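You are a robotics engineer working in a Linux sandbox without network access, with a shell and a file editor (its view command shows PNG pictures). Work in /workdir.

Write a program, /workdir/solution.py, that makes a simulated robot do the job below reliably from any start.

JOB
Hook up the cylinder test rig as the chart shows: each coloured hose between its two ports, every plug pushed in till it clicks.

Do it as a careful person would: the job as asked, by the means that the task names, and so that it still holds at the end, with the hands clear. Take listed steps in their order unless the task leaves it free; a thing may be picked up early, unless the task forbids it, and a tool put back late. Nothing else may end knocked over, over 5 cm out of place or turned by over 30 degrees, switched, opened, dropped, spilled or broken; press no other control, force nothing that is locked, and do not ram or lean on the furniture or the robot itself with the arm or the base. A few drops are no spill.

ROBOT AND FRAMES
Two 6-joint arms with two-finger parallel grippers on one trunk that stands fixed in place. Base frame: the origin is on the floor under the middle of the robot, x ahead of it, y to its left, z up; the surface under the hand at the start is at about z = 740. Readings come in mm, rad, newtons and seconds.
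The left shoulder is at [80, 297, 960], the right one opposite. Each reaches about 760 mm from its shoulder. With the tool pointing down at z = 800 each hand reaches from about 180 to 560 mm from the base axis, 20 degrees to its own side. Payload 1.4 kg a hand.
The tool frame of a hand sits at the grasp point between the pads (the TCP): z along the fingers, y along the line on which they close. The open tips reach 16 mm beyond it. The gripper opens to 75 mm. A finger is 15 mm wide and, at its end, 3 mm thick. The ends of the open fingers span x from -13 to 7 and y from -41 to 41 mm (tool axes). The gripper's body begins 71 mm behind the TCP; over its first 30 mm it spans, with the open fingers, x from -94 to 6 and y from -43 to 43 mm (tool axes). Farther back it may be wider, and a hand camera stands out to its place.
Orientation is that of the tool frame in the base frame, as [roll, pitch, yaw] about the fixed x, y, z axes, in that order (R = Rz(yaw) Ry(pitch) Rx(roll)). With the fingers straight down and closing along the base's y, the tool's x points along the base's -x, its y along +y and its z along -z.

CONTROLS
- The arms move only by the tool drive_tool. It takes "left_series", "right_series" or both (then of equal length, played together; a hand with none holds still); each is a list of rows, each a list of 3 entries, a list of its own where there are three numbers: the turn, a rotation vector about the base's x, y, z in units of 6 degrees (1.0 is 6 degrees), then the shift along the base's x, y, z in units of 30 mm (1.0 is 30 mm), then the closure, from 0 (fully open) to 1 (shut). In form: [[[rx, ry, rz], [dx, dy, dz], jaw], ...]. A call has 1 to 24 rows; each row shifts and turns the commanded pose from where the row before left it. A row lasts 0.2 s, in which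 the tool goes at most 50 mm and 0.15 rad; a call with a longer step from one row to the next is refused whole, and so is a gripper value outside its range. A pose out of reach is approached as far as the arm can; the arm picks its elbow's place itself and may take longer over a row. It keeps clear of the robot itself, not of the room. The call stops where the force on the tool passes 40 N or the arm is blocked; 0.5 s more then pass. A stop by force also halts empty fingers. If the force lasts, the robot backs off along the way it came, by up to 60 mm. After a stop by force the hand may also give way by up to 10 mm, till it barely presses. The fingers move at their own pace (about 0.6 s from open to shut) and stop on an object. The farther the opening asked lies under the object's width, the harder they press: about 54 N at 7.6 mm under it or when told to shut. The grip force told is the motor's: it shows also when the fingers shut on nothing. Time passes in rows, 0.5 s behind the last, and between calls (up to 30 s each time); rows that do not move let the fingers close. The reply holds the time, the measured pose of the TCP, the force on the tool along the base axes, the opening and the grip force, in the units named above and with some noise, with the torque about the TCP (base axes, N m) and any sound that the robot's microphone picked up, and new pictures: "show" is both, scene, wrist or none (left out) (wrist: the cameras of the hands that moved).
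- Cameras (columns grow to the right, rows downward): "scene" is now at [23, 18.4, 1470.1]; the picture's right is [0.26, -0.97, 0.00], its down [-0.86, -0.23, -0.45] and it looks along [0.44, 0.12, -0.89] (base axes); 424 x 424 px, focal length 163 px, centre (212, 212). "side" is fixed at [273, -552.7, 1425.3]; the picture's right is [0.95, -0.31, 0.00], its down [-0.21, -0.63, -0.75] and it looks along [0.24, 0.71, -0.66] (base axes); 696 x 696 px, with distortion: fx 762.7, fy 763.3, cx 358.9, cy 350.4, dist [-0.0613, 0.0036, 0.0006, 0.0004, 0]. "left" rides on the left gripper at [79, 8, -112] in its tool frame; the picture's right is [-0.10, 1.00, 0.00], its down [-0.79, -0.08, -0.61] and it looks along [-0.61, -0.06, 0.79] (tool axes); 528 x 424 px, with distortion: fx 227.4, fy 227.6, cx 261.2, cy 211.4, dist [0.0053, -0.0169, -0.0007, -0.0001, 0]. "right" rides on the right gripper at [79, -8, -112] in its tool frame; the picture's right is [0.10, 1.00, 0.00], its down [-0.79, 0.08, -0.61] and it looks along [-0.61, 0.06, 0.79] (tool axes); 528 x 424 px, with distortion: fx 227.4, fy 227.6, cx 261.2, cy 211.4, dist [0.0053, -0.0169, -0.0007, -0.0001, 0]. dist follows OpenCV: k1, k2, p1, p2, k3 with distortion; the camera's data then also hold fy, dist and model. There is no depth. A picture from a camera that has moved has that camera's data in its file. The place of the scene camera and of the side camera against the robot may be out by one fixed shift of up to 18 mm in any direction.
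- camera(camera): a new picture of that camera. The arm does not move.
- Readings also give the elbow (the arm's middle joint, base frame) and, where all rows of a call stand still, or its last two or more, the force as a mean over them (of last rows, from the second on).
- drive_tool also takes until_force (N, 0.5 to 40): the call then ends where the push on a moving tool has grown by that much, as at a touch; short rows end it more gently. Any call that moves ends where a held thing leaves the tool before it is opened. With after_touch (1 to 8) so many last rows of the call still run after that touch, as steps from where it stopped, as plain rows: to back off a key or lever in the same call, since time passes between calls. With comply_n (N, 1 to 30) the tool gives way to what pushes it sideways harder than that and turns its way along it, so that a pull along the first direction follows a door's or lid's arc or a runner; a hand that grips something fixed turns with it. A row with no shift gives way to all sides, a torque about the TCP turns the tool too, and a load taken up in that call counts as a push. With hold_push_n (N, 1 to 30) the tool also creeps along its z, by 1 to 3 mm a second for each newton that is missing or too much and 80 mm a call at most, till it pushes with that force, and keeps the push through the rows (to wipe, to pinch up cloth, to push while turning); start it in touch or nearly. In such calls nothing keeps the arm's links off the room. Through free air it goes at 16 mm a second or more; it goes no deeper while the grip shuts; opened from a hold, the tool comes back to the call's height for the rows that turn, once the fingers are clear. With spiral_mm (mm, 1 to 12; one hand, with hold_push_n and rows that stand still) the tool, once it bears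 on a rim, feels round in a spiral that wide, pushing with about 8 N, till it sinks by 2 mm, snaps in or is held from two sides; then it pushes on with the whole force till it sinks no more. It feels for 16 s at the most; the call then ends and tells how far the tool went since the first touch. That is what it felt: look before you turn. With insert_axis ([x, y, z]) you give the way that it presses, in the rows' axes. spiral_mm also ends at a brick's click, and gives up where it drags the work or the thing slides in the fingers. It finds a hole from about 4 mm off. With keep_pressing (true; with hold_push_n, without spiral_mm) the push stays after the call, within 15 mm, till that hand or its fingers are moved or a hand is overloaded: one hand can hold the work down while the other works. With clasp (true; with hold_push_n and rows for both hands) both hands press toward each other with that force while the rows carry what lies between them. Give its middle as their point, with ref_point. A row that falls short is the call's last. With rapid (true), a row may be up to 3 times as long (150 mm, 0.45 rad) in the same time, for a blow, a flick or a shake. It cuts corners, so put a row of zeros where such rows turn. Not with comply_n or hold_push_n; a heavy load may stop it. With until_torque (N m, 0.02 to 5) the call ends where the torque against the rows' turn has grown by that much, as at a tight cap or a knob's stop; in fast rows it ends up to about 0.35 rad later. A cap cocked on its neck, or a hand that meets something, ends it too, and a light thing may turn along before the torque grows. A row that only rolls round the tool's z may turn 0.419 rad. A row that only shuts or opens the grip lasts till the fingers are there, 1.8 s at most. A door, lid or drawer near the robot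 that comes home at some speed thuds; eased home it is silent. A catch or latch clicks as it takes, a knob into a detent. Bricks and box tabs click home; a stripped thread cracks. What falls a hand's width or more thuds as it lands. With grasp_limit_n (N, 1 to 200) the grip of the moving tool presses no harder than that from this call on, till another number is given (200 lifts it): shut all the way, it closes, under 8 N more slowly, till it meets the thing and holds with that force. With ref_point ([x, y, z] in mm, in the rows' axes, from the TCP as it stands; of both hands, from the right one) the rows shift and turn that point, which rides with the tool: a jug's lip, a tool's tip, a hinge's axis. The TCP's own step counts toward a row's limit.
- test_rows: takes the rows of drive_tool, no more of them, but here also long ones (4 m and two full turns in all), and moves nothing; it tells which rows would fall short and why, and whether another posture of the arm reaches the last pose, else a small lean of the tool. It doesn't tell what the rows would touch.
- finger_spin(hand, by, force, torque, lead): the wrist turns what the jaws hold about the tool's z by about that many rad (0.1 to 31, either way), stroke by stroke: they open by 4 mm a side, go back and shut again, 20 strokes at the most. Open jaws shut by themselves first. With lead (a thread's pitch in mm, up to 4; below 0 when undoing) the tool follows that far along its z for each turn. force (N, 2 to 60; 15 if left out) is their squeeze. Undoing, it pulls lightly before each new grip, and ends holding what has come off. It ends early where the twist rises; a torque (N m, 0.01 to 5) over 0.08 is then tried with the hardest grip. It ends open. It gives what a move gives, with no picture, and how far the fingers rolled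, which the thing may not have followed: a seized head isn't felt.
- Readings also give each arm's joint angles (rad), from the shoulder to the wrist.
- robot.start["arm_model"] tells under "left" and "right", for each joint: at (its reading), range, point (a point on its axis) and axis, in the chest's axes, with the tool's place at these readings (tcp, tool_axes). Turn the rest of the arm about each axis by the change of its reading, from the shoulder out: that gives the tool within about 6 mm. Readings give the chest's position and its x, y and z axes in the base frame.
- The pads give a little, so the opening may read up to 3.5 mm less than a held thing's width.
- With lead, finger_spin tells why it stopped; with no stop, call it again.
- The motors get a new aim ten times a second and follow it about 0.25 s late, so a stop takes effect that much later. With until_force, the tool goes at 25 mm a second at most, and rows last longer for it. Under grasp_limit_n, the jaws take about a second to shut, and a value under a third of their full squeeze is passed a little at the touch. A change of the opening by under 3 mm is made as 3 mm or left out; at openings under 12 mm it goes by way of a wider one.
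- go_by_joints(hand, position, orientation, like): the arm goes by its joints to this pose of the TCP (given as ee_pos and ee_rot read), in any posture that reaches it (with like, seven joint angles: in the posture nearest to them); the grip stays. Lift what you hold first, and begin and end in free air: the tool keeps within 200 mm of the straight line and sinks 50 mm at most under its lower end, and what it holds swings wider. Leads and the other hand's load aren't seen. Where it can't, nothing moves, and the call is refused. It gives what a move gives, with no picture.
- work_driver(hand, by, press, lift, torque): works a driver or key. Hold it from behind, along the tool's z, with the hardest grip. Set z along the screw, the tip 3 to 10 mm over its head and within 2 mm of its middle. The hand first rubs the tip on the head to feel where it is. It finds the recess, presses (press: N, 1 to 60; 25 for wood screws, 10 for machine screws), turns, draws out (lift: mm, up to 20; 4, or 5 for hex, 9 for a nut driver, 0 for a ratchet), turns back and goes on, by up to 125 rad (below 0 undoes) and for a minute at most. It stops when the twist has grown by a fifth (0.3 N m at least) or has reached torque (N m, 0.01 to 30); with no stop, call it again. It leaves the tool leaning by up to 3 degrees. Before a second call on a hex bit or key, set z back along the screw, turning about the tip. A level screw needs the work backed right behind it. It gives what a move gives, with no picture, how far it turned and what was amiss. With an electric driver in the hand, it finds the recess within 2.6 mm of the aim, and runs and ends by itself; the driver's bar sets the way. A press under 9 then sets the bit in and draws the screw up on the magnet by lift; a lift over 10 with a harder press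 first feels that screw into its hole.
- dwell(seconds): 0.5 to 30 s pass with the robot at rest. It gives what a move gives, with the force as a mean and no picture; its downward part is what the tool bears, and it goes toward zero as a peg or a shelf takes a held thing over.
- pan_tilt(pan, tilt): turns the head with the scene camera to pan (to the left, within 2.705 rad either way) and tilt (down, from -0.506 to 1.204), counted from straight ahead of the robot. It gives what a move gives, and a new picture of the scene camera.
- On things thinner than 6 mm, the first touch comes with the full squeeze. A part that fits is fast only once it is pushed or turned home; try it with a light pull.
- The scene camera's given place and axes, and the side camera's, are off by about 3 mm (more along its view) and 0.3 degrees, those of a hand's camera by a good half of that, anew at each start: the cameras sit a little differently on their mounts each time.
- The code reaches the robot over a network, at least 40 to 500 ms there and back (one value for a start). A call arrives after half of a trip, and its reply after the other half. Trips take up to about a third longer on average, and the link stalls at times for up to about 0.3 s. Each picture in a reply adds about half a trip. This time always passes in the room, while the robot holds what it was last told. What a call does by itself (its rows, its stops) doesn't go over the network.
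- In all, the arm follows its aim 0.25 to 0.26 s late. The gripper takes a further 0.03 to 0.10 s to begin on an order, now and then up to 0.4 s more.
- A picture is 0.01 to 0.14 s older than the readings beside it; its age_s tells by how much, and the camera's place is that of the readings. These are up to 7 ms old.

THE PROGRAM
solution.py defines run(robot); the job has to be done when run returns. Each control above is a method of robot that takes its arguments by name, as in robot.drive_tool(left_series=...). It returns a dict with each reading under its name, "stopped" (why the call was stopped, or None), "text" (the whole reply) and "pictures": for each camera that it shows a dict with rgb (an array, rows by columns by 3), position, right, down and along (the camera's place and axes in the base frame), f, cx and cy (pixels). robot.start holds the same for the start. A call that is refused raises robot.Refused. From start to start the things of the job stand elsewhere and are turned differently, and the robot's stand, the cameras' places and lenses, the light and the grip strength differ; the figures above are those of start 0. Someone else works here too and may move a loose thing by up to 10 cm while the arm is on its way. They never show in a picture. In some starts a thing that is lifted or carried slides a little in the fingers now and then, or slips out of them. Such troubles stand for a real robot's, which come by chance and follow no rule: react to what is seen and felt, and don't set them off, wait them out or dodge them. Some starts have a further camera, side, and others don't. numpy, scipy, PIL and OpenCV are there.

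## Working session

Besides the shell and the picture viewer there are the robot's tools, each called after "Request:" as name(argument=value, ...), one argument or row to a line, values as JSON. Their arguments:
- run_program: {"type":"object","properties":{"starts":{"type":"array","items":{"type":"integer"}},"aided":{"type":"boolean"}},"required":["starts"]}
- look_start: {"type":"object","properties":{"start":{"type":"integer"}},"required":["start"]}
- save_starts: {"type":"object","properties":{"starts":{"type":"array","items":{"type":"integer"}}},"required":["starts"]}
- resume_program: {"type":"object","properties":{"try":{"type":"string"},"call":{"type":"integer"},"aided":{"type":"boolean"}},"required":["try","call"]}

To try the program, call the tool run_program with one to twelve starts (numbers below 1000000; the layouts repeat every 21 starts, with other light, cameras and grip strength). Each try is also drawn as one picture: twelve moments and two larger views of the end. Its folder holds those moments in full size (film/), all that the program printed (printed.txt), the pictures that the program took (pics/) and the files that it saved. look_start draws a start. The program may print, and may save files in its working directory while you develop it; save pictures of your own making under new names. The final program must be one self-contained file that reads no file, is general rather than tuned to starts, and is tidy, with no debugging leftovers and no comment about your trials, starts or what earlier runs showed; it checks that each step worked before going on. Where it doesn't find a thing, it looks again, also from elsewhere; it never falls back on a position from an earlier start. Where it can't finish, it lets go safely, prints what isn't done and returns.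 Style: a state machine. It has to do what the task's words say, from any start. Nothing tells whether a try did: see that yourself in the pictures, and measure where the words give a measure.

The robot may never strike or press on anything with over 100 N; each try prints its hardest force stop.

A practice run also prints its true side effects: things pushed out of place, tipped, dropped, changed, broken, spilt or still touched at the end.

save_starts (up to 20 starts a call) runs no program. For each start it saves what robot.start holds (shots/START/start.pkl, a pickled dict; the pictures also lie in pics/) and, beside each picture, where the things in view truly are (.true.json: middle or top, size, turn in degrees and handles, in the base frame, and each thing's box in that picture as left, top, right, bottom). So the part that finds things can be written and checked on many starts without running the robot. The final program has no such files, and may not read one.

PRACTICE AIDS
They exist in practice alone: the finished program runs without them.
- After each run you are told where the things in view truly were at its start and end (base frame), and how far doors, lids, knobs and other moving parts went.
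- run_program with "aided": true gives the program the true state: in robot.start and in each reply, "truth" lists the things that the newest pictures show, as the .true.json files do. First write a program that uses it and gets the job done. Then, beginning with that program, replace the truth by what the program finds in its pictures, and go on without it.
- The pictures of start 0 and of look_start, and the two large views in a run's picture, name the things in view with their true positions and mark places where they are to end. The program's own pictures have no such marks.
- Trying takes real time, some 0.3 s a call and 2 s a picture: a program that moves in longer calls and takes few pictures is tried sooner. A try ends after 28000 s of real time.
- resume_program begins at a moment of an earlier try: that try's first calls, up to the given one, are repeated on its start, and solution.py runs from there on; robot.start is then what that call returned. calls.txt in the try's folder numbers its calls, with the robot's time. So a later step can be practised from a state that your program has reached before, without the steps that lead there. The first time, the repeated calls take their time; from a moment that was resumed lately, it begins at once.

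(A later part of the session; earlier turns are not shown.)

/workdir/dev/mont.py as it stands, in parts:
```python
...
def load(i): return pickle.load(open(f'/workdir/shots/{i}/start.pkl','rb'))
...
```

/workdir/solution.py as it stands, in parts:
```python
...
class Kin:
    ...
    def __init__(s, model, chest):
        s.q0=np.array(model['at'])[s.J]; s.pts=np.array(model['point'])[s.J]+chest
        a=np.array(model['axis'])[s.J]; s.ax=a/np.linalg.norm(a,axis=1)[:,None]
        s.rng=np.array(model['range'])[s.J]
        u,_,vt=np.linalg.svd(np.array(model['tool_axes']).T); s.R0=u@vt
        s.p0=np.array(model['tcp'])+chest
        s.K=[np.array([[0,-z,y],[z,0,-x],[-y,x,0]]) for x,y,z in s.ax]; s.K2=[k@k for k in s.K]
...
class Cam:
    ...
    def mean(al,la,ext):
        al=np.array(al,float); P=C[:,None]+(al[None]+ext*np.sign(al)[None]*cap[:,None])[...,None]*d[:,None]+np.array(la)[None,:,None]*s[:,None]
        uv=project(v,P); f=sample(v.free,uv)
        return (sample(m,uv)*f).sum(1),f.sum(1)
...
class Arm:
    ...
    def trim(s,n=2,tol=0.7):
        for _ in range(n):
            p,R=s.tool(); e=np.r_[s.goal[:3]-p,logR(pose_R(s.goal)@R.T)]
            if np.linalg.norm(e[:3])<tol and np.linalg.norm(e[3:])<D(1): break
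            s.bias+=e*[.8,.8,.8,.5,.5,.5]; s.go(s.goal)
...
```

```bash
mkdir -p /workdir/src; cd /workdir/src; cat > p1_geometry.py <<'E'
"""Hooks up the cylinder test rig: four hoses, eight plugs, each pushed in till it snaps.

All planning is done in the bench frame, in mm: X points into the rig from the faces of its
blocks, Y to the left from port A, Z up from the table. A hand's pose is (x, y, z, yaw, pitch,
roll): its heading, how far the fingers point ahead, and how far it leans to its right.
"""
import pickle  # dev
from dataclasses import dataclass

import cv2
import numpy as np
from scipy.sparse import coo_matrix
from scipy.sparse.csgraph import dijkstra
from scipy.spatial import cKDTree
from scipy.spatial.transform import Rotation

DEG = np.pi / 180
UP = np.array([0.0, 0.0, 1.0])
LOG = []  # dev


def say(*a):  # dev
    with open('out.txt', 'a') as f, np.printoptions(precision=1, suppress=True, linewidth=200):  # dev
        print(*a, file=f)  # dev
def deg(p): return np.r_[p[:3], np.array(p[3:]) / DEG]  # dev


class Failed(Exception):
    """A step did not work out."""


# ---------------------------------------------------------------- geometry

def turn(vector):
    """The matrix of a rotation vector."""
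    return Rotation.from_rotvec(vector).as_matrix()


def turn_of(matrix):
    """The rotation vector of a matrix."""
    return Rotation.from_matrix(matrix).as_rotvec()


def skew(v):
    return np.array([[0, -v[2], v[1]], [v[2], 0, -v[0]], [-v[1], v[0], 0]])


def norm(v):
    return np.linalg.norm(v, axis=-1)


def wrap(angle):
    return (angle + np.pi) % (2 * np.pi) - np.pi


def heading(yaw):
    return np.stack([np.cos(yaw), np.sin(yaw), 0 * yaw], -1)


def yaw_of(v):
    return np.arctan2(v[..., 1], v[..., 0])


def ramp(x, low, high):
    return np.clip((x - low) / (high - low), 0, 1)


def pose(x, y, z, yaw=0, pitch=30, roll=0):
    """A hand's pose from angles in degrees."""
    return np.array([x, y, z, yaw * DEG, pitch * DEG, roll * DEG])


def raised(hand_pose, by):
    """The pose moved up along the lean of the hand."""
    return hand_pose + np.r_[by * turn(hand_pose[5] * heading(hand_pose[3]))[:, 2], 0, 0, 0]


def tool_axes(poses):
    """The tool frames of hand poses."""
    angles = np.asarray(poses)[..., [3, 5, 4]] * [1, 1, -1]
    return Rotation.from_euler('ZXY', angles).as_matrix() * [-1, 1, -1]


def pose_of(position, axes):
    yaw, roll, dip = Rotation.from_matrix(axes * [-1, 1, -1]).as_euler('ZXY')
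    return np.r_[position, yaw, -dip, roll]


def resample(line, step):
    """Points at equal distances along a polyline."""
    run = np.r_[0, np.cumsum(norm(np.diff(line, axis=0)))]
    at = np.linspace(0, run[-1], max(2, int(run[-1] / step) + 1))
    return np.stack([np.interp(at, run, column) for column in line.T], 1)


def sample(image, pixels):
    """The image's values between its pixels."""
    flat = pixels.reshape(-1, 2).astype(np.float32)
    count = len(flat)
    flat = np.vstack([flat, np.zeros((512 - count % 512, 2), np.float32)]).reshape(-1, 512, 2)
    values = cv2.remap(image, flat[..., 0], flat[..., 1], cv2.INTER_LINEAR, borderMode=cv2.BORDER_REPLICATE)
    return values.reshape(-1, *image.shape[2:])[:count].reshape(pixels.shape[:-1] + image.shape[2:])


def peak_offset(values, index):
    """Where between its neighbours the peak of each row lies, in steps."""
    rows = np.arange(len(index))
    before, peak, after = (values[rows, index + k] for k in (-1, 0, 1))
    return np.clip(0.5 * (before - after) / np.minimum(before - 2 * peak + after, -1e-6), -1, 1)


class Lens:
    """A camera's projection with its distortion."""

    def __init__(self, picture):
        self.focal = np.array([picture['f'], picture.get('fy', picture['f'])], float)
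        self.centre = np.array([picture['cx'], picture['cy']], float)
        self.dist = np.array(picture.get('dist', [0] * 5), float)

    def _warp(self, x, y):
        k1, k2, p1, p2, k3 = self.dist
        r2 = np.minimum(x * x + y * y, 3.0)
        gain = 1 + r2 * (k1 + r2 * (k2 + r2 * k3))
        return np.stack([x * gain + 2 * p1 * x * y + p2 * (r2 + 2 * x * x),
                         y * gain + p1 * (r2 + 2 * y * y) + 2 * p2 * x * y], -1)

    def pixels(self, points):
        depth = np.maximum(points[..., 2], 1e-3)
        return self._warp(points[..., 0] / depth, points[..., 1] / depth) * self.focal + self.centre

    def rays(self, pixels):
        warped = (np.asarray(pixels, float) - self.centre) / self.focal
        flat = warped.copy()
        for _ in range(12):
            flat = flat + warped - self._warp(flat[..., 0], flat[..., 1])
        return np.concatenate([flat, np.ones_like(flat[..., :1])], -1)


class Chain:
    """The kinematics of one arm in the base frame, for one posture or many at once."""
    JOINTS = [0, 1, 3, 4, 5, 6]

    def __init__(self, model, chest):
        self.home = np.array(model['at'])[self.JOINTS]
        self.limits = np.array(model['range'])[self.JOINTS]
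        self.points = np.array(model['point'])[self.JOINTS] + chest
        self.axes = np.array(model['axis'])[self.JOINTS]
        self.axes /= norm(self.axes)[:, None]
        self.tcp = np.array(model['tcp']) + chest
        self.tool = Rotation.from_matrix(np.array(model['tool_axes']).T).as_matrix()
        self.length = norm(np.diff(self.points[1:4], axis=0)).sum()

    def forward(self, q):
        """The TCP, the tool's axes, the Jacobian and the points of the joints."""
        frame, shift = np.eye(3), np.zeros(q.shape[:-1] + (3,))
        points, axes = [], []
        for i, (point, axis) in enumerate(zip(self.points, self.axes)):
            points.append(frame @ point + shift)
            axes.append(frame @ axis + 0 * shift)
            angle, k = (q[..., i] - self.home[i])[..., None, None], skew(axis)
            frame = frame @ (np.eye(3) + np.sin(angle) * k + (1 - np.cos(angle)) * (k @ k))
            shift = points[-1] - frame @ point
        tcp, points, axes = frame @ self.tcp + shift, np.stack(points, -2), np.stack(axes, -2)
        jacobian = np.concatenate([np.cross(axes, tcp[..., None, :] - points), axes], -1).swapaxes(-1, -2)
        return tcp, frame @ self.tool, jacobian, points

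    def inverse(self, tcp, tool):
        """The posture with the elbow up for these tool poses, and by how much it misses them."""
        swing = yaw_of(tcp - 150 * tool[..., 2] - 44 * tool[..., 0] - self.points[0])
        yaw = yaw_of(np.cross(tool[..., 1], UP))
        swing_home, yaw_home = yaw_of(self.points[3] - self.points[0]), yaw_of(np.cross(self.tool[:, 1], UP))
        q = np.zeros(tcp.shape[:-1] + (6,)) + [0, 0.7, 1.6, 0.6, 1.57, 0]
        q[..., 0] = self.home[0] + (swing - swing_home) * np.sign(self.axes[0, 2])
        q[..., 5] = self.home[5] + (wrap(yaw - swing) - yaw_home + swing_home) * np.sign(self.axes[5, 2])
        scale = np.array([1, 1, 1, 200, 200, 200])
        for _ in range(20):
            at, axes, jacobian, _ = self.forward(q)
            miss = np.concatenate([tcp - at, turn_of(tool @ axes.swapaxes(-1, -2))], -1) * scale
            if np.abs(miss).max() < 0.02:
                break
            jacobian = jacobian * scale[:, None]
            across = jacobian.swapaxes(-1, -2)
            step = np.linalg.solve(across @ jacobian + 25 * np.eye(6), across @ miss[..., None])[..., 0]
            q = q + step / np.maximum(1, 2 * np.abs(step).max(-1, keepdims=True))
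        return q, norm(miss)

E
cat > p2_rig.py <<'E'

# ---------------------------------------------------------------- the rig, and a camera's place before it

PORT_Y = {'AIR': 263.0, 'IN': 183.0, 'OUT': 128.0, 'P': 48.0, 'A': 0.0, 'B': -48.0, '1': -128.0, '2': -228.0}
PORT_X, PORT_Z = -11.2, 40.0
PORTS = {name: np.array([PORT_X, y, PORT_Z]) for name, y in PORT_Y.items()}
PORT_ROW = np.array(list(PORTS.values()))
BLOCKS = np.array([[[-6.5, -282, 0], [83, 299.5, 6]],       # plate
                   [[0, 244, 6], [44, 282.5, 72]],          # supply
                   [[0, 108.5, 6], [50, 202.5, 72]],        # regulator
                   [[0, -69.5, 6], [40.5, 69.5, 72]],       # valve
                   [[0, -142, 6], [56, -114, 72]],          # the cylinder's two ends
                   [[0, -242, 6], [56, -214, 72]]])
ROUND_PARTS = np.array([[[4, -215, 12], [52, -141, 68]],    # barrel
                        [[5, 112, 73], [45, 195, 120]],     # gauge and knob
                        [[3, 12, 73], [38, 66, 96]]])       # solenoid


class View:
    """A hand camera's picture, with the camera's place and axes in the bench frame."""

    def __init__(self, rgb, lens, place, axes, free):
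        self.rgb, self.lens, self.place, self.axes = rgb.astype(np.float32), lens, place, axes
        self.soft = cv2.GaussianBlur(np.sqrt(self.rgb + 4) / 4, (0, 0), 0.6)
        self.free = free    # 1 where the hand itself hides nothing
        self.colours = colour_maps(self.rgb)

    def pixels(self, points):
        return self.lens.pixels((points - self.place) @ self.axes)

    def rays(self, pixels):
        return self.lens.rays(pixels) @ self.axes.T

    def shows(self, points):
        """1 for points that are in the picture and not behind the hand."""
        local = (points - self.place) @ self.axes
        ahead = (local[..., 2] > 30) & (np.abs(local[..., :2]).max(-1) < 1.35 * local[..., 2])
        return ahead * sample(self.free, self.lens.pixels(local))


def rig_edges(eye):
    """Points on the edges of the rig's blocks that are seen from this place, and their directions."""
    points, directions = [], []
    for box in BLOCKS:
        for a in range(3):
            i, j = (a + 1) % 3, (a + 2) % 3
            for end_i, end_j in ((0, 0), (0, 1), (1, 0), (1, 1)):
                low, high = sorted([(eye[i] - box[end_i, i]) * (2 * end_i - 1),
                                    (eye[j] - box[end_j, j]) * (2 * end_j - 1)])
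                if high < 8 or -4 < low < 25:
                    continue
                along = np.arange(box[0, a] + 3, box[1, a] - 2.9, 10 if box[1, a] - box[0, a] > 300 else 5)
                edge = np.zeros((len(along), 3))
                edge[:, a], edge[:, i], edge[:, j] = along, box[end_i, i], box[end_j, j]
                points.append(edge)
                directions.append(np.tile(np.eye(3)[a], (len(along), 1)))
    points, directions = np.vstack(points), np.vstack(directions)
    sight = np.where(np.abs(eye - points) < 1e-6, 1e-6, eye - points)
    seen = np.ones(len(points), bool)
    for box in np.vstack([BLOCKS, ROUND_PARTS]):
        t0, t1 = (box[0] + 0.5 - points) / sight, (box[1] - 0.5 - points) / sight
        seen &= np.maximum(np.minimum(t0, t1).max(1), 0) >= np.maximum(t0, t1).min(1)
    return points[seen], directions[seen]


def edge_normals(view, points, directions):
    pixels = view.pixels(points)
    along = view.pixels(points + directions) - pixels
    return pixels, along[:, ::-1] * [1, -1] / (norm(along)[:, None] + 1e-9), norm(along)


def find_rig_edges(view, reach):
    """Edge points of the rig, the pixels at which they are found, and the edges' normals there."""
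    points, directions = rig_edges(view.place)
    pixels, normals, lengths = edge_normals(view, points, directions)
    steps = np.arange(-reach - 1, reach + 1.01, 0.5)
    across = pixels[:, None] + steps[:, None] * normals[:, None]
    profile = sum(sample(view.soft, across + k * normals[:, None, ::-1] * [1, -1]) for k in (-1.5, 0, 1.5)) / 3
    contrast, steps = norm(profile[:, 4:] - profile[:, :-4]), steps[2:-2]
    best = (contrast * np.exp(-0.5 * (steps / reach) ** 2)).argmax(1)
    inner = np.clip(best, 1, len(steps) - 2)
    found = pixels + (steps[inner] + 0.5 * peak_offset(contrast, inner))[:, None] * normals
    good = ((best == inner) & (contrast[np.arange(len(best)), inner] > 0.12) & (lengths > 0.15)
            & (view.shows(points) > 0.99) & (sample(view.free, found) > 0.99))
    return points[good], found[good], normals[good]


def circle(count):
    angles = np.arange(count) * 2 * np.pi / count
    return np.c_[np.cos(angles), np.sin(angles)]


def find_port(view, port, reach):
    """The pixel of the middle of a port's hole, if it shows within reach (mm) of where it is expected."""
    if not view.shows(port):
        return None
    cell, rim = 0.5, 16
    grid = np.arange(-int(reach / cell) - rim, int(reach / cell) + rim + 1) * cell
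    pixels = view.pixels(port + np.stack(np.broadcast_arrays(0, grid[None, :], grid[:, None]), -1))
    patch = sample(view.rgb, pixels) + 12
    brass = cv2.GaussianBlur(2 * np.log(patch[..., 0]) - np.log(patch[..., 2]), (0, 0), 1.0)
    ring = [np.roll(brass, shift, (0, 1)) for shift in np.round(circle(12) * 5.3 / cell).astype(int)]
    score = (np.sort(ring, 0)[:4].mean(0) - cv2.GaussianBlur(brass, (0, 0), 2.0))[rim:-rim, rim:-rim]
    if score.max() < 0.3:
        return None
    middle = np.array(np.unravel_index(score.argmax(), score.shape))[::-1] + float(rim)
    spokes, radii = circle(24), np.arange(1.5, 5.6, 0.25) / cell
    shine, model = 1.5 * patch[..., 0] - 0.5 * patch[..., 2], np.c_[spokes, np.ones(24)]
    for _ in range(3):
        profile, dark = sample(shine, middle + radii[:, None] * spokes[:, None]), sample(shine, middle + 1.5 * spokes).mean()
        rise = profile[:, -5:].max(1) - dark
        edge = radii[-1] - np.clip((profile - dark) / np.maximum(rise, 1)[:, None], 0, 1).sum(1) * (radii[1] - radii[0])
        weights = (rise > 10) * 1.0
        for _ in range(3):
            fit = np.linalg.lstsq(model * weights[:, None], edge * weights, rcond=None)[0]
            weights = (rise > 10) / (1 + ((model @ fit - edge) * cell / 0.3) ** 2)
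        middle += np.clip(fit[:2], -3, 3)
    hidden = sample(sample(view.free, pixels), middle + spokes * 3.5 / cell).min() < 0.5
    if hidden or not 2.4 < fit[2] * cell < 4.4 or weights.sum() < 14:
        return None
    return sample(pixels.astype(np.float32), middle).astype(float)


def track_rig(view, certainty, stages):
    """Moves the view's camera till the rig's edges and ports fit the picture.

    certainty is the inverse covariance of where the camera is thought to be; each stage tells how far to
    search for edges (pixels) and ports (mm). Gives what the picture alone tells of the camera's pose, the
    number of edge points that fit, and the number of ports that do.
    """
    place, axes = view.place, view.axes
    for edge_reach, port_reach in stages:
        points, pixels, normals = find_rig_edges(view, edge_reach)
        edges = len(points)
        for port in PORT_ROW:
            hole = find_port(view, port, port_reach)
            if hole is not None:
                points, pixels = np.vstack([points, port, port]), np.vstack([pixels, hole, hole])
                normals = np.vstack([normals, np.eye(2)])
        is_edge = np.arange(len(points)) < edges
        noise, outlier = np.where(is_edge, 1.0, 0.15), np.where(is_edge, 0.6 * edge_reach, 2.5 * port_reach)
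        for _ in range(6):
            at = view.pixels(points)
            miss = ((at - pixels) * normals).sum(1) / noise
            slope = np.stack([((view.pixels(points + 0.1 * e) - at) * normals).sum(1) / 0.1 for e in np.eye(3)], 1)
            slope = np.c_[-slope, np.cross(slope, points - view.place)] / noise[:, None]
            weights = 1 / (1 + (miss / outlier) ** 2) ** 2
            told = slope.T @ (slope * weights[:, None])
            moved = np.r_[view.place - place, turn_of(view.axes @ axes.T)]
            step = -np.linalg.solve(told + certainty, slope.T @ (weights * miss) + certainty @ moved)
            view.place, view.axes = view.place + step[:3], turn(step[3:]) @ view.axes
    return told, weights[:edges].sum(), int((weights[edges:].reshape(-1, 2).min(1) > 0.3).sum())


def port_spots(rgb):
    """The pixels that look most like dark holes in brass rings."""
    warmth = np.log((rgb[..., 0] + 12) / (rgb[..., 2] + 12))
    brass = np.log(rgb[..., 0] + 12) + warmth
    score = np.zeros(brass.shape, np.float32)
    for radius in (1.6, 2.1, 2.8, 3.6, 4.6, 6.0):
        bright, warm = (cv2.GaussianBlur(m, (0, 0), 0.3 * radius) for m in (brass, warmth))
        around = []
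        for dx, dy in circle(8) * [1.5 * radius, 1.35 * radius]:
            shift = np.float32([[1, 0, dx], [0, 1, dy]])
            around.append(np.minimum(
                cv2.warpAffine(bright, shift, brass.shape[::-1], borderMode=cv2.BORDER_REPLICATE) - bright,
                2 * cv2.warpAffine(warm, shift, brass.shape[::-1]) - 0.4))
        score = np.maximum(score, np.min(around, 0))
    rows, columns = np.nonzero((score > 0.22) & (score == cv2.dilate(score, np.ones((7, 7)))))
    return np.c_[columns, rows][np.argsort(-score[rows, columns])[:16]]


def locate_rig(view):
    """Places a view of which only the height and the tilt are roughly known; tells whether the rig was found."""
    place, axes = view.place, view.axes
    spots = port_spots(view.rgb)
    rays = view.rays(spots)
    rays = rays[rays[:, 2] < -0.05]
    level = place + rays * (PORT_Z - place[2]) / rays[:, 2:]
    paint = cv2.blur(view.rgb, (3, 3)) + 10
    valve = np.array([[0, y, z] for y in (-60, -24, 24, 60) for z in (20, 45, 62)])
    supply = np.array([[0, y, z] for y in (249, 277) for z in (18, 66)])
    guesses = []
    for left, span in ((a, a - b) for a in level for b in level if a[1] - b[1] > 0.8 * norm(a - b)):
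        for first, second in ((a, b) for a in range(8) for b in range(a + 1, min(a + 4, 8))):
            scale = norm(PORT_ROW[first] - PORT_ROW[second]) / norm(span)
            if not 0.7 < scale < 1.4:
                continue
            swing = turn(np.arctan2(span[0], span[1]) * UP)
            view.place, view.axes = PORT_ROW[first] + swing @ (place - left) * scale, swing @ axes
            matches = np.exp(-(norm(view.pixels(PORT_ROW)[:, None] - spots).min(1) / 6) ** 2).sum()
            if matches > 2.4:
                blue, red = sample(paint, view.pixels(valve)), sample(paint, view.pixels(supply))
                looks = 2 * (blue[:, 2] > 1.4 * blue[:, 0]).mean() + (red[:, 0] > 1.8 * red[:, 1]).mean()
                guesses.append((matches + looks, view.place, view.axes))
    if not guesses:
        return False
    _, view.place, view.axes = max(guesses, key=lambda guess: guess[0])
    loose = np.diag([30.0 ** -2] * 3 + [0.1 ** -2] * 3)
    track_rig(view, loose, ((12, 12), (8, 8), (5, 4)))

    # The ports lie in one line, so the tilt about that line has to come from the blocks' edges.
    arm, axes, edges, guesses = view.place - PORTS['A'], view.axes, rig_edges(view.place), []
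    for tilt in np.arange(-14, 14.1, 0.4) * DEG:
        view.place, view.axes = PORTS['A'] + turn([0, tilt, 0]) @ arm, turn([0, tilt, 0]) @ axes
        pixels, normals, _ = edge_normals(view, *edges)
        contrast = norm(sample(view.soft, pixels + 1.2 * normals) - sample(view.soft, pixels - 1.2 * normals))
        shown = view.shows(edges[0]) > 0.99
        likely = np.exp(-0.5 * ((view.place[2] - place[2]) / 35) ** 2)
        guesses.append((likely * np.minimum(contrast, 0.7)[shown].sum() / (shown.sum() + 20), view.place, view.axes))
    _, view.place, view.axes = max(guesses, key=lambda guess: guess[0])
    track_rig(view, loose, ((3, 3), (2, 2)))
    return True

E
cat > p3_hoses.py <<'E'

# ---------------------------------------------------------------- hoses and plugs in the pictures

def colour_maps(rgb):
    """For each hose colour, how much each pixel looks like it; the wood of the table sets the white balance."""
    level = np.log(cv2.GaussianBlur(rgb, (0, 0), 0.6) + 4)
    rg, gb = level[..., 0] - level[..., 1], level[..., 1] - level[..., 2]
    wood = (rg > 0.03) & (rg < 0.4) & (gb > 0.2) & (gb < 0.6) & (rgb[..., 0] > 80)
    if wood.sum() > 5000:
        rg = rg + np.clip(0.23 - np.median(rg[wood]), -0.1, 0.2)
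        gb = gb + np.clip(0.40 - np.median(gb[wood]), -0.15, 0.15)
    lit = ramp(rgb.max(2), 12, 24)
    return {'red': lit * ramp(rg, 0.5, 0.8) * ramp(gb, 0.9, 0.7),
            'yellow': lit * ramp(rg, -0.1, 0.0) * ramp(gb, 0.58, 0.85) * ramp(rg - 0.12 * gb, 0.27, 0.19),
            'green': lit * ramp(rg, 0.05, -0.3) * ramp(gb, 0.22, 0.35),
            'blue': lit * ramp(gb, 0.1, -0.2) * ramp(gb - 0.7 * rg, -0.07, -0.15)}

E
cat > p4_arm.py <<'E'

# ---------------------------------------------------------------- the arms

# Outlines in the tool frame: one finger (y counted outward from its pad) and the gripper's body.
FINGER = np.array([(7, 0, 13), (7, 3, 13), (-5, 0, 16), (-5, 3, 16), (-15, 0, 9), (-28, 0, -14), (-50, 0, -45),
                   (6, 0, -66), (6, 24.5, -62), (6, 23, -51), (6, 15, -36), (6, 23, -71), (6, 5, -86)], float)
BODY = np.array([(6, side * y, z) for side in (-1, 1)
                 for y, z in ((43, -63), (43, -80), (37, -92), (20, -103), (20, -112))], float)
FULL_OPENING = 75.0
TABLE_Z = 740.0


class Arm:
    """One arm, moved in the bench frame.

    Its readings are off by some degrees, so every picture that shows the rig also refines a calibration:
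    six joint offsets, the rig's place and yaw in the base frame, and the camera's shift and turn on the hand.
    """
    SPREAD = np.r_[np.array([0.5, 0.8, 0.8, 3, 3, 4]) * DEG, 200, 200, 1, 3 * DEG, 2.5, 2, 2.5, [0.15 * DEG] * 3]
    SCATTER = np.diag(np.r_[[0.8] * 3, [0.2 * DEG] * 3] ** 2)
    STIFFNESS = np.array([280, 420, 420, 18, 14, 14]) * 1000.0    # of the joints, N mm per rad

    def __init__(self, robot, name):
        self.robot, self.name, self.side = robot, name, 1 if name == 'left' else -1
        self.chain = Chain(robot.start['arm_model'][name], np.array(robot.start['chest position']))
        self.forget()
        self.read(robot.start)
        self.start_over()
        self.opening = FULL_OPENING
        picture = robot.start['pictures'][name]
        camera = Rotation.from_matrix(np.array([picture[k] for k in ('right', 'down', 'along')]).T).as_matrix()
        _, tcp, tool = self.reading
        self.lens, self.mount_axes = Lens(picture), tool.T @ camera
        self.mount = tool.T @ (np.array(picture['position']) - tcp)

    # -- where the hand is

    def forget(self):
        self.guess = np.r_[np.zeros(6), 490, 0, TABLE_Z, np.zeros(7)]
        self.fit, self.covariance, self.sightings = self.guess.copy(), np.diag(self.SPREAD ** 2), []

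    def read(self, reply):
        name = self.name
        self.reading = (np.array(reply[name + '_joint angles'])[Chain.JOINTS], np.array(reply[name + '_ee_pos']),
                        Rotation.from_euler('xyz', reply[name + '_ee_rot']).as_matrix())
        self.force = np.array(reply.get(name + '_mean force', reply[name + '_wrist_force']))
        self.width, self.reply = reply[name + '_width'], reply

    def start_over(self):
        """Takes the measured pose as the commanded one, as the robot does after a stop."""
        self.command, self.trim, self.goal = self.reading[1:], np.zeros(6), self.pose()

    def tool(self, reading=None):
        """The TCP, the tool's axes and the Jacobian in the bench frame."""
        q, read_tcp, read_axes = reading or self.reading
        plain_tcp, plain_axes, _, _ = self.chain.forward(q)
        tcp, axes, jacobian, _ = self.chain.forward(q + self.fit[:6])
        back = turn(-self.fit[9] * UP)
        return (back @ (read_tcp + tcp - plain_tcp - self.fit[6:9]), back @ axes @ plain_axes.T @ read_axes,
                np.vstack([back @ jacobian[:3], back @ jacobian[3:]]))

    def pose(self):
        return pose_of(*self.tool()[:2])

    def camera(self, reading=None):
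        """The camera's place and axes in the bench frame, and how they change with the calibration."""
        tcp, axes, jacobian = self.tool(reading)
        lever = axes @ (self.mount + self.fit[10:13])
        slope = np.zeros((6, 16))
        slope[:3, :6], slope[3:, :6] = jacobian[:3] - skew(lever) @ jacobian[3:], jacobian[3:]
        slope[:3, 6:9], slope[:3, 9], slope[5, 9] = -turn(-self.fit[9] * UP), np.cross(tcp + lever, UP), -1
        slope[:3, 10:13] = slope[3:, 13:16] = axes
        return tcp + lever, axes @ turn(self.fit[13:16]) @ self.mount_axes, slope

    def calibrate(self):
        for _ in range(3):
            normal = np.diag(self.SPREAD ** -2)
            pull = normal @ (self.fit - self.guess)
            for reading, seen_place, seen_axes, weight in self.sightings:
                place, axes, slope = self.camera(reading)
                miss = np.r_[place - seen_place, turn_of(axes @ seen_axes.T)]
                if len(self.sightings) > 3:
                    weight = weight / (1 + miss @ weight @ miss / 25)
                normal, pull = normal + slope.T @ weight @ slope, pull + slope.T @ weight @ miss
            self.covariance = np.linalg.inv(normal)
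            self.fit = self.fit - self.covariance @ pull

    def free_of_hand(self, shape):
        hidden = np.zeros(shape, np.uint8)
        finger = FINGER + [0, self.width / 2, 0]
        for part in (BODY, finger, finger * [1, -1, 1]):
            pixels = self.lens.pixels((part - self.mount - self.fit[10:13]) @ self.mount_axes)
            cv2.fillConvexPoly(hidden, cv2.convexHull(np.round(pixels).astype(np.int32)), 1)
        hidden = cv2.dilate(hidden, np.ones((7, 7), np.uint8))
        hidden[:2] = hidden[-2:] = hidden[:, :2] = hidden[:, -2:] = 1
        return (1 - hidden).astype(np.float32)

    def look(self):
        """Takes a picture and, where it shows the rig, corrects the camera's place by it."""
        self.send(self.rest(2), show='wrist')
        rgb = self.reply['pictures'][self.name]['rgb']
        place, axes, slope = self.camera()
        view = View(rgb, self.lens, place, axes, self.free_of_hand(rgb.shape[:2]))
        if not self.sightings and not locate_rig(view):
            raise Failed('the rig is not in sight')
        certainty = np.linalg.inv(slope @ self.covariance @ slope.T + 4 * self.SCATTER)
        stages = ((5, 8), (3, 4), (2, 2), (2, 2)) if self.sightings else ((2, 2),)
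        told, view.edges, view.ports = track_rig(view, certainty, stages)
        say('  view', self.name, 'ports', view.ports, 'edges %d' % view.edges, 'innov', view.place - place, turn_of(view.axes @ axes.T) / DEG)  # dev
        if view.ports >= 2 or view.edges > 60:
            weight = np.linalg.inv(np.linalg.inv(told / 4 + 1e-6 * np.eye(6)) + self.SCATTER)
            self.sightings.append((self.reading, view.place, view.axes, weight))
            self.calibrate()
        else:
            view.place, view.axes = place, axes
        view.tool = view.axes @ self.mount_axes.T @ turn(-self.fit[13:16])
        view.tcp = view.place - view.tool @ (self.mount + self.fit[10:13])
        self.reply['view'] = dict(h=self.name, place=view.place, axes=view.axes, tcp=view.tcp, tool=view.tool, fit=self.fit.copy(), told=told, ports=view.ports, edges=view.edges)  # dev
        return view

    # -- moving

    def joints(self, poses):
        """The joint readings at which the hand is at these poses, and by how much it would miss them."""
        swing = turn(self.fit[9] * UP)
        q, miss = self.chain.inverse(poses[..., :3] @ swing.T + self.fit[6:9], swing @ tool_axes(poses))
        return q - self.fit[:6], miss

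    def rest(self, count):
        return [[[0, 0, 0], [0, 0, 0], 1 - self.opening / FULL_OPENING]] * count

    def rows(self, postures):
        """Rows that lead the command through these postures."""
        rows = []
        for tcp, axes in zip(*self.chain.forward(np.atleast_2d(postures))[:2]):
            tcp, axes = tcp + self.trim[:3], turn(self.trim[3:]) @ axes
            shift, swing = tcp - self.command[0], turn_of(axes @ self.command[1].T)
            count = int(max(norm(shift) / 49, norm(swing) / 0.147)) + 1
            rows += [[list(swing / count / (6 * DEG)), list(shift / count / 30), 1 - self.opening / FULL_OPENING]] * count
            self.command = tcp, axes
        return rows

    def send(self, rows, show='none'):
        for first in range(0, len(rows), 24):
            self.read(self.robot.drive_tool(**{self.name + '_series': rows[first:first + 24]}, show=show))
            LOG.append(self.reply)  # dev
            if self.reply['stopped'] or 'out of reach' in self.reply['text']:
                say('  SHORT', self.reply['stopped'], [l for l in self.reply['text'].split('\n') if 'reach' in l])  # dev
                self.start_over()
                raise Failed(f'the {self.name} arm was held up')

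    def move(self, *poses, step=35):
        """Moves in straight lines through the poses, by at most step mm in a row."""
        path = []
        for target in poses:
            change = target - self.goal
            count = int(max(norm(change[:3]) / step, norm(change[3:]) * 300 / step)) + 1
            path += [self.goal + change * (k + 1) / count for k in range(count)]
            self.goal = np.array(target)
        self.send(self.rows(self.joints(np.array(path))[0]) + self.rest(1))
        say(self.name, 'move', deg(self.goal), 'err', deg(self.pose() - self.goal), 'F', self.force, 'w', self.width)  # dev

    def settle(self, within=0.7, tries=3):
        """Trims the command till the hand rests at its goal."""
        for _ in range(tries):
            tcp, axes, _ = self.tool()
            miss = np.r_[self.goal[:3] - tcp, turn_of(tool_axes(self.goal) @ axes.T)]
            if norm(miss[:3]) < within and norm(miss[3:]) < DEG:
                break
            self.trim = self.trim + miss * [0.8, 0.8, 0.8, 0.5, 0.5, 0.5]
            self.move(self.goal)

E
cat > build.py <<'E'
#!/usr/bin/env python3
"""build.py [extra files]: dev build into ../solution.py and lib.py; build.py final: stripped build"""
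import sys,glob,re,os
os.chdir(os.path.dirname(os.path.abspath(__file__)))
src=''.join(open(f).read() for f in sorted(glob.glob('p[0-9]_*.py')))
open('lib.py','w').write(src)
if sys.argv[1:]==['final']:
    src=''.join(l for l in src.splitlines(True) if not l.rstrip().endswith('# dev'))
    src=re.sub(r'\n{4,}','\n\n\n',src).rstrip()+'\n'
else: src+=''.join(open(f).read() for f in sys.argv[1:])
open('../solution.py','w').write(src)
E
chmod +x build.py; cat > e1.py <<'E'

def run(robot):
    arms=[Arm(robot,'left'),Arm(robot,'right')]
    def park(a):
        a.move(pose(280-a.fit[6],480*a.side-a.fit[7],210,0,15))
    try:
        park(arms[1])
        for a in arms:
            k=a.side
            a.move(pose(-170,110*k,165)); a.look(); a.goal=a.pose()
            for P in (pose(-120,-50*k,120,20*k,25),pose(-120,180*k,100,-30*k,35),pose(-190,220*k,190,0,-5),pose(-190,60*k,190,0,-5),pose(-150,100*k,110,-60*k,30),pose(-120,60*k,70,-90*k,30),
                      pose(-150,100*k,70,-115*k,30,-15*k),pose(-100,60*k,90,0,30,-20*k),pose(-120,0,70,55*k,30),pose(-90,130*k,60,30*k,30),pose(-80,50*k,60,0,30)):
                try: a.move(P); a.look()
                except Failed: pass
            P=a.goal.copy(); P[2]=200; a.move(P); park(a); say(a.fit[:6]/DEG,a.fit[6:9],a.fit[9]/DEG,a.fit[10:13])
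    finally:
        pickle.dump([robot.start]+LOG,open('log.pkl','wb'))
E
./build.py e1.py; python3 - <<'E'
import sys; sys.path.insert(0,'/workdir/src')
from lib import *
import time
class R: start=pickle.load(open('/workdir/shots/0/start.pkl','rb'))
for n in ('left','right'):
    a=Arm(R,n); k=a.side
    P=np.array([a.pose(),pose(-120,-50*k,120,20*k,25),pose(-190,220*k,190,0,-5),pose(-190,60*k,190,0,-5),pose(-150,100*k,70,-115*k,30,-15*k),pose(-120,0,70,55*k,30),pose(-210,480*k,210,0,15)])
    t=time.time(); q,m=a.joints(P); print(q.round(2),m.round(2),time.time()-t, a.reading[0], a.chain.length)
E
```

```text
[[ 0.14  0.06  1.55  1.52  1.58  0.13]
 [ 0.91  0.75  1.26  0.98  1.98  1.23]
 [ 0.26  0.19  1.84  1.2   1.55  0.26]
 [ 0.68  0.46  1.47  1.28  1.52  0.68]
 [ 0.48  0.66  1.68  1.04  1.04 -1.52]
 [ 0.87  0.83  1.34  1.12  2.08  1.87]
 [-0.69 -0.01  1.94  1.01  1.41 -0.67]] [0. 0. 0. 0. 0. 0. 0.] 0.002802133560180664 [0.138 0.058 1.55  1.522 1.576 0.127] 516.2324368457182
[[ 0.85  0.48  1.13  1.53  1.56  0.84]
 [ 0.91  0.75  1.27  0.98  1.98  1.23]
 [ 0.26  0.19  1.84  1.2   1.55  0.26]
 [ 0.68  0.46  1.47  1.28  1.52  0.68]
 [ 0.48  0.66  1.68  1.04  1.04 -1.52]
 [ 0.87  0.83  1.34  1.12  2.08  1.87]
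 [-0.69 -0.01  1.93  1.01  1.41 -0.67]] [0. 0. 0. 0. 0. 0. 0.] 0.003914594650268555 [0.85  0.478 1.127 1.525 1.562 0.841] 516.2583019712811
```

```bash
cd /workdir && ls -la . src dev runs | head -120 && cat src/build.py
```

```text
.:
total 64
drwxr-xr-x  8 agent agent  4096 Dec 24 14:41 .
drwxr-xr-x 22 root  root   4096 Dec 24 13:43 ..
drwxr-xr-x  2 agent agent  4096 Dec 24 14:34 dev
drwxr-xr-x  2 agent agent  4096 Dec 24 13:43 pics
drwxr-xr-x 16 agent agent  4096 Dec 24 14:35 runs
drwxr-xr-x 42 agent agent  4096 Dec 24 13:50 shots
-rw-r--r--  1 agent agent 30280 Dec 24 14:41 solution.py
drwxr-xr-x  2 agent agent  4096 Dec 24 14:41 src
drwxr-xr-x  3 agent agent  4096 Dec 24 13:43 start0

dev:
total 24096
drwxr-xr-x 2 agent agent    4096 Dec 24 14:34 .
drwxr-xr-x 8 agent agent    4096 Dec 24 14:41 ..
-rw-r--r-- 1 agent agent    5603 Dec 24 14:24 arm.py
-rw-r--r-- 1 agent agent    4243 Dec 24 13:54 ba.py
-rw-r--r-- 1 agent agent    1751 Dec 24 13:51 base.py
-rw-r--r-- 1 agent agent    1613 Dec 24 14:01 c1.py
-rw-r--r-- 1 agent agent    1433 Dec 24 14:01 c2.py
-rw-r--r-- 1 agent agent    1693 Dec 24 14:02 c3.py
-rw-r--r-- 1 agent agent    1988 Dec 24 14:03 c4.py
-rw-r--r-- 1 agent agent    1707 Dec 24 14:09 c5.py
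-rw-r--r-- 1 agent agent 4155040 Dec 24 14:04 cal.pkl
-rw-r--r-- 1 agent agent     964 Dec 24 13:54 cam.py
-rw-r--r-- 1 agent agent    1177 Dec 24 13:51 e1.py
-rw-r--r-- 1 agent agent    1341 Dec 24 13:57 e2.py
-rw-r--r-- 1 agent agent    1116 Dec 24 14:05 e3.py
-rw-r--r-- 1 agent agent     829 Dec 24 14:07 e4.py
-rw-r--r-- 1 agent agent    1151 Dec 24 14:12 e5.py
-rw-r--r-- 1 agent agent    2379 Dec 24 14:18 e6.py
-rw-r--r-- 1 agent agent     859 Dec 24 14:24 e7.py
-rw-r--r-- 1 agent agent     919 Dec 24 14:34 e8.py
-rw-r--r-- 1 agent agent    1131 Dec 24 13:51 hand.py
-rw-r--r-- 1 agent agent     728 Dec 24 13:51 k1.py
-rw-r--r-- 1 agent agent   22839 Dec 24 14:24 lib0.py
-rwxr-xr-x 1 agent agent     850 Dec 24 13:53 m.py
-rw-r--r-- 1 agent agent    3261 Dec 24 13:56 mask_left.png
-rw-r--r-- 1 agent agent    3247 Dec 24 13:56 mask_right.png
-rw-r--r-- 1 agent agent  287231 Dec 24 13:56 med_left.png
-rw-r--r-- 1 agent agent  284099 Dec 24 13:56 med_right.png
-rw-r--r-- 1 agent agent     846 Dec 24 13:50 mont.py
-rw-r--r-- 1 agent agent    5236 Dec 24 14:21 plug.py
-rw-r--r-- 1 agent agent    9285 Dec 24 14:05 rig.py
-rw-r--r-- 1 agent agent 3912425 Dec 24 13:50 side0.png
-rw-r--r-- 1 agent agent 3911722 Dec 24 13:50 side1.png
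-rw-r--r-- 1 agent agent 3864038 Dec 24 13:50 side2.png
-rw-r--r-- 1 agent agent 3892936 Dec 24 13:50 side3.png
-rw-r--r-- 1 agent agent     360 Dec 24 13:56 t1.py
-rw-r--r-- 1 agent agent     729 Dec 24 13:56 t2.py
-rw-r--r-- 1 agent agent    1413 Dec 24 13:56 t3.py
-rw-r--r-- 1 agent agent     940 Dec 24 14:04 t4.py
-rw-r--r-- 1 agent agent    1926 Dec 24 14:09 t5.py
-rw-r--r-- 1 agent agent    1674 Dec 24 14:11 t6.py
-rw-r--r-- 1 agent agent     510 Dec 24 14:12 t7.py
-rw-r--r-- 1 agent agent     631 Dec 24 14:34 t8.py
-rw-r--r-- 1 agent agent    1552 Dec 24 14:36 t9.py
-rw-r--r-- 1 agent agent     440 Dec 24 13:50 tr.py
-rw-r--r-- 1 agent agent 2345827 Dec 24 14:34 v.png
-rw-r--r-- 1 agent agent 1795075 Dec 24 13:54 v2.png
-rw-r--r-- 1 agent agent    1039 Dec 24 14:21 x0.py

runs:
total 64
drwxr-xr-x 16 agent agent 4096 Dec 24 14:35 .
drwxr-xr-x  8 agent agent 4096 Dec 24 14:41 ..
drwxr-xr-x  4 agent agent 4096 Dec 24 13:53 003_start0
drwxr-xr-x  4 agent agent 4096 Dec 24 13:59 004_start13
drwxr-xr-x  4 agent agent 4096 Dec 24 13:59 004_start2
drwxr-xr-x  4 agent agent 4096 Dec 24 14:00 004_start9
drwxr-xr-x  4 agent agent 4096 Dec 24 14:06 005_start0
drwxr-xr-x  4 agent agent 4096 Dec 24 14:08 006_start0
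drwxr-xr-x  4 agent agent 4096 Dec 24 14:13 007_start0
drwxr-xr-x  4 agent agent 4096 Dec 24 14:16 008_start0
drwxr-xr-x  4 agent agent 4096 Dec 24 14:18 009_start0
drwxr-xr-x  4 agent agent 4096 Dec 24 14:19 010_start0
drwxr-xr-x  4 agent agent 4096 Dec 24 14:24 011_start0
drwxr-xr-x  4 agent agent 4096 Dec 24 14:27 012_start2
drwxr-xr-x  4 agent agent 4096 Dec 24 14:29 013_start2
drwxr-xr-x  4 agent agent 4096 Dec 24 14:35 014_start2

src:
total 84
drwxr-xr-x 2 agent agent  4096 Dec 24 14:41 .
drwxr-xr-x 8 agent agent  4096 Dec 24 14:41 ..
-rwxr-xr-x 1 agent agent   562 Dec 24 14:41 build.py
-rw-r--r-- 1 agent agent   909 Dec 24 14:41 e1.py
-rw-r--r-- 1 agent agent 29371 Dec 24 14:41 lib.py
-rw-r--r-- 1 agent agent  7327 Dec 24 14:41 p1_geometry.py
-rw-r--r-- 1 agent agent 11816 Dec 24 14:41 p2_rig.py
-rw-r--r-- 1 agent agent   974 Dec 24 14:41 p3_hoses.py
-rw-r--r-- 1 agent agent  9254 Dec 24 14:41 p4_arm.py
#!/usr/bin/env python3
"""build.py [extra files]: dev build into ../solution.py and lib.py; build.py final: stripped build"""
import sys,glob,re,os
os.chdir(os.path.dirname(os.path.abspath(__file__)))
src=''.join(open(f).read() for f in sorted(glob.glob('p[0-9]_*.py')))
open('lib.py','w').write(src)
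if sys.argv[1:]==['final']:
    src=''.join(l for l in src.splitlines(True) if not l.rstrip().endswith('# dev'))
    src=re.sub(r'\n{4,}','\n\n\n',src).rstrip()+'\n'
else: src+=''.join(open(f).read() for f in sys.argv[1:])
open('../solution.py','w').write(src)
```

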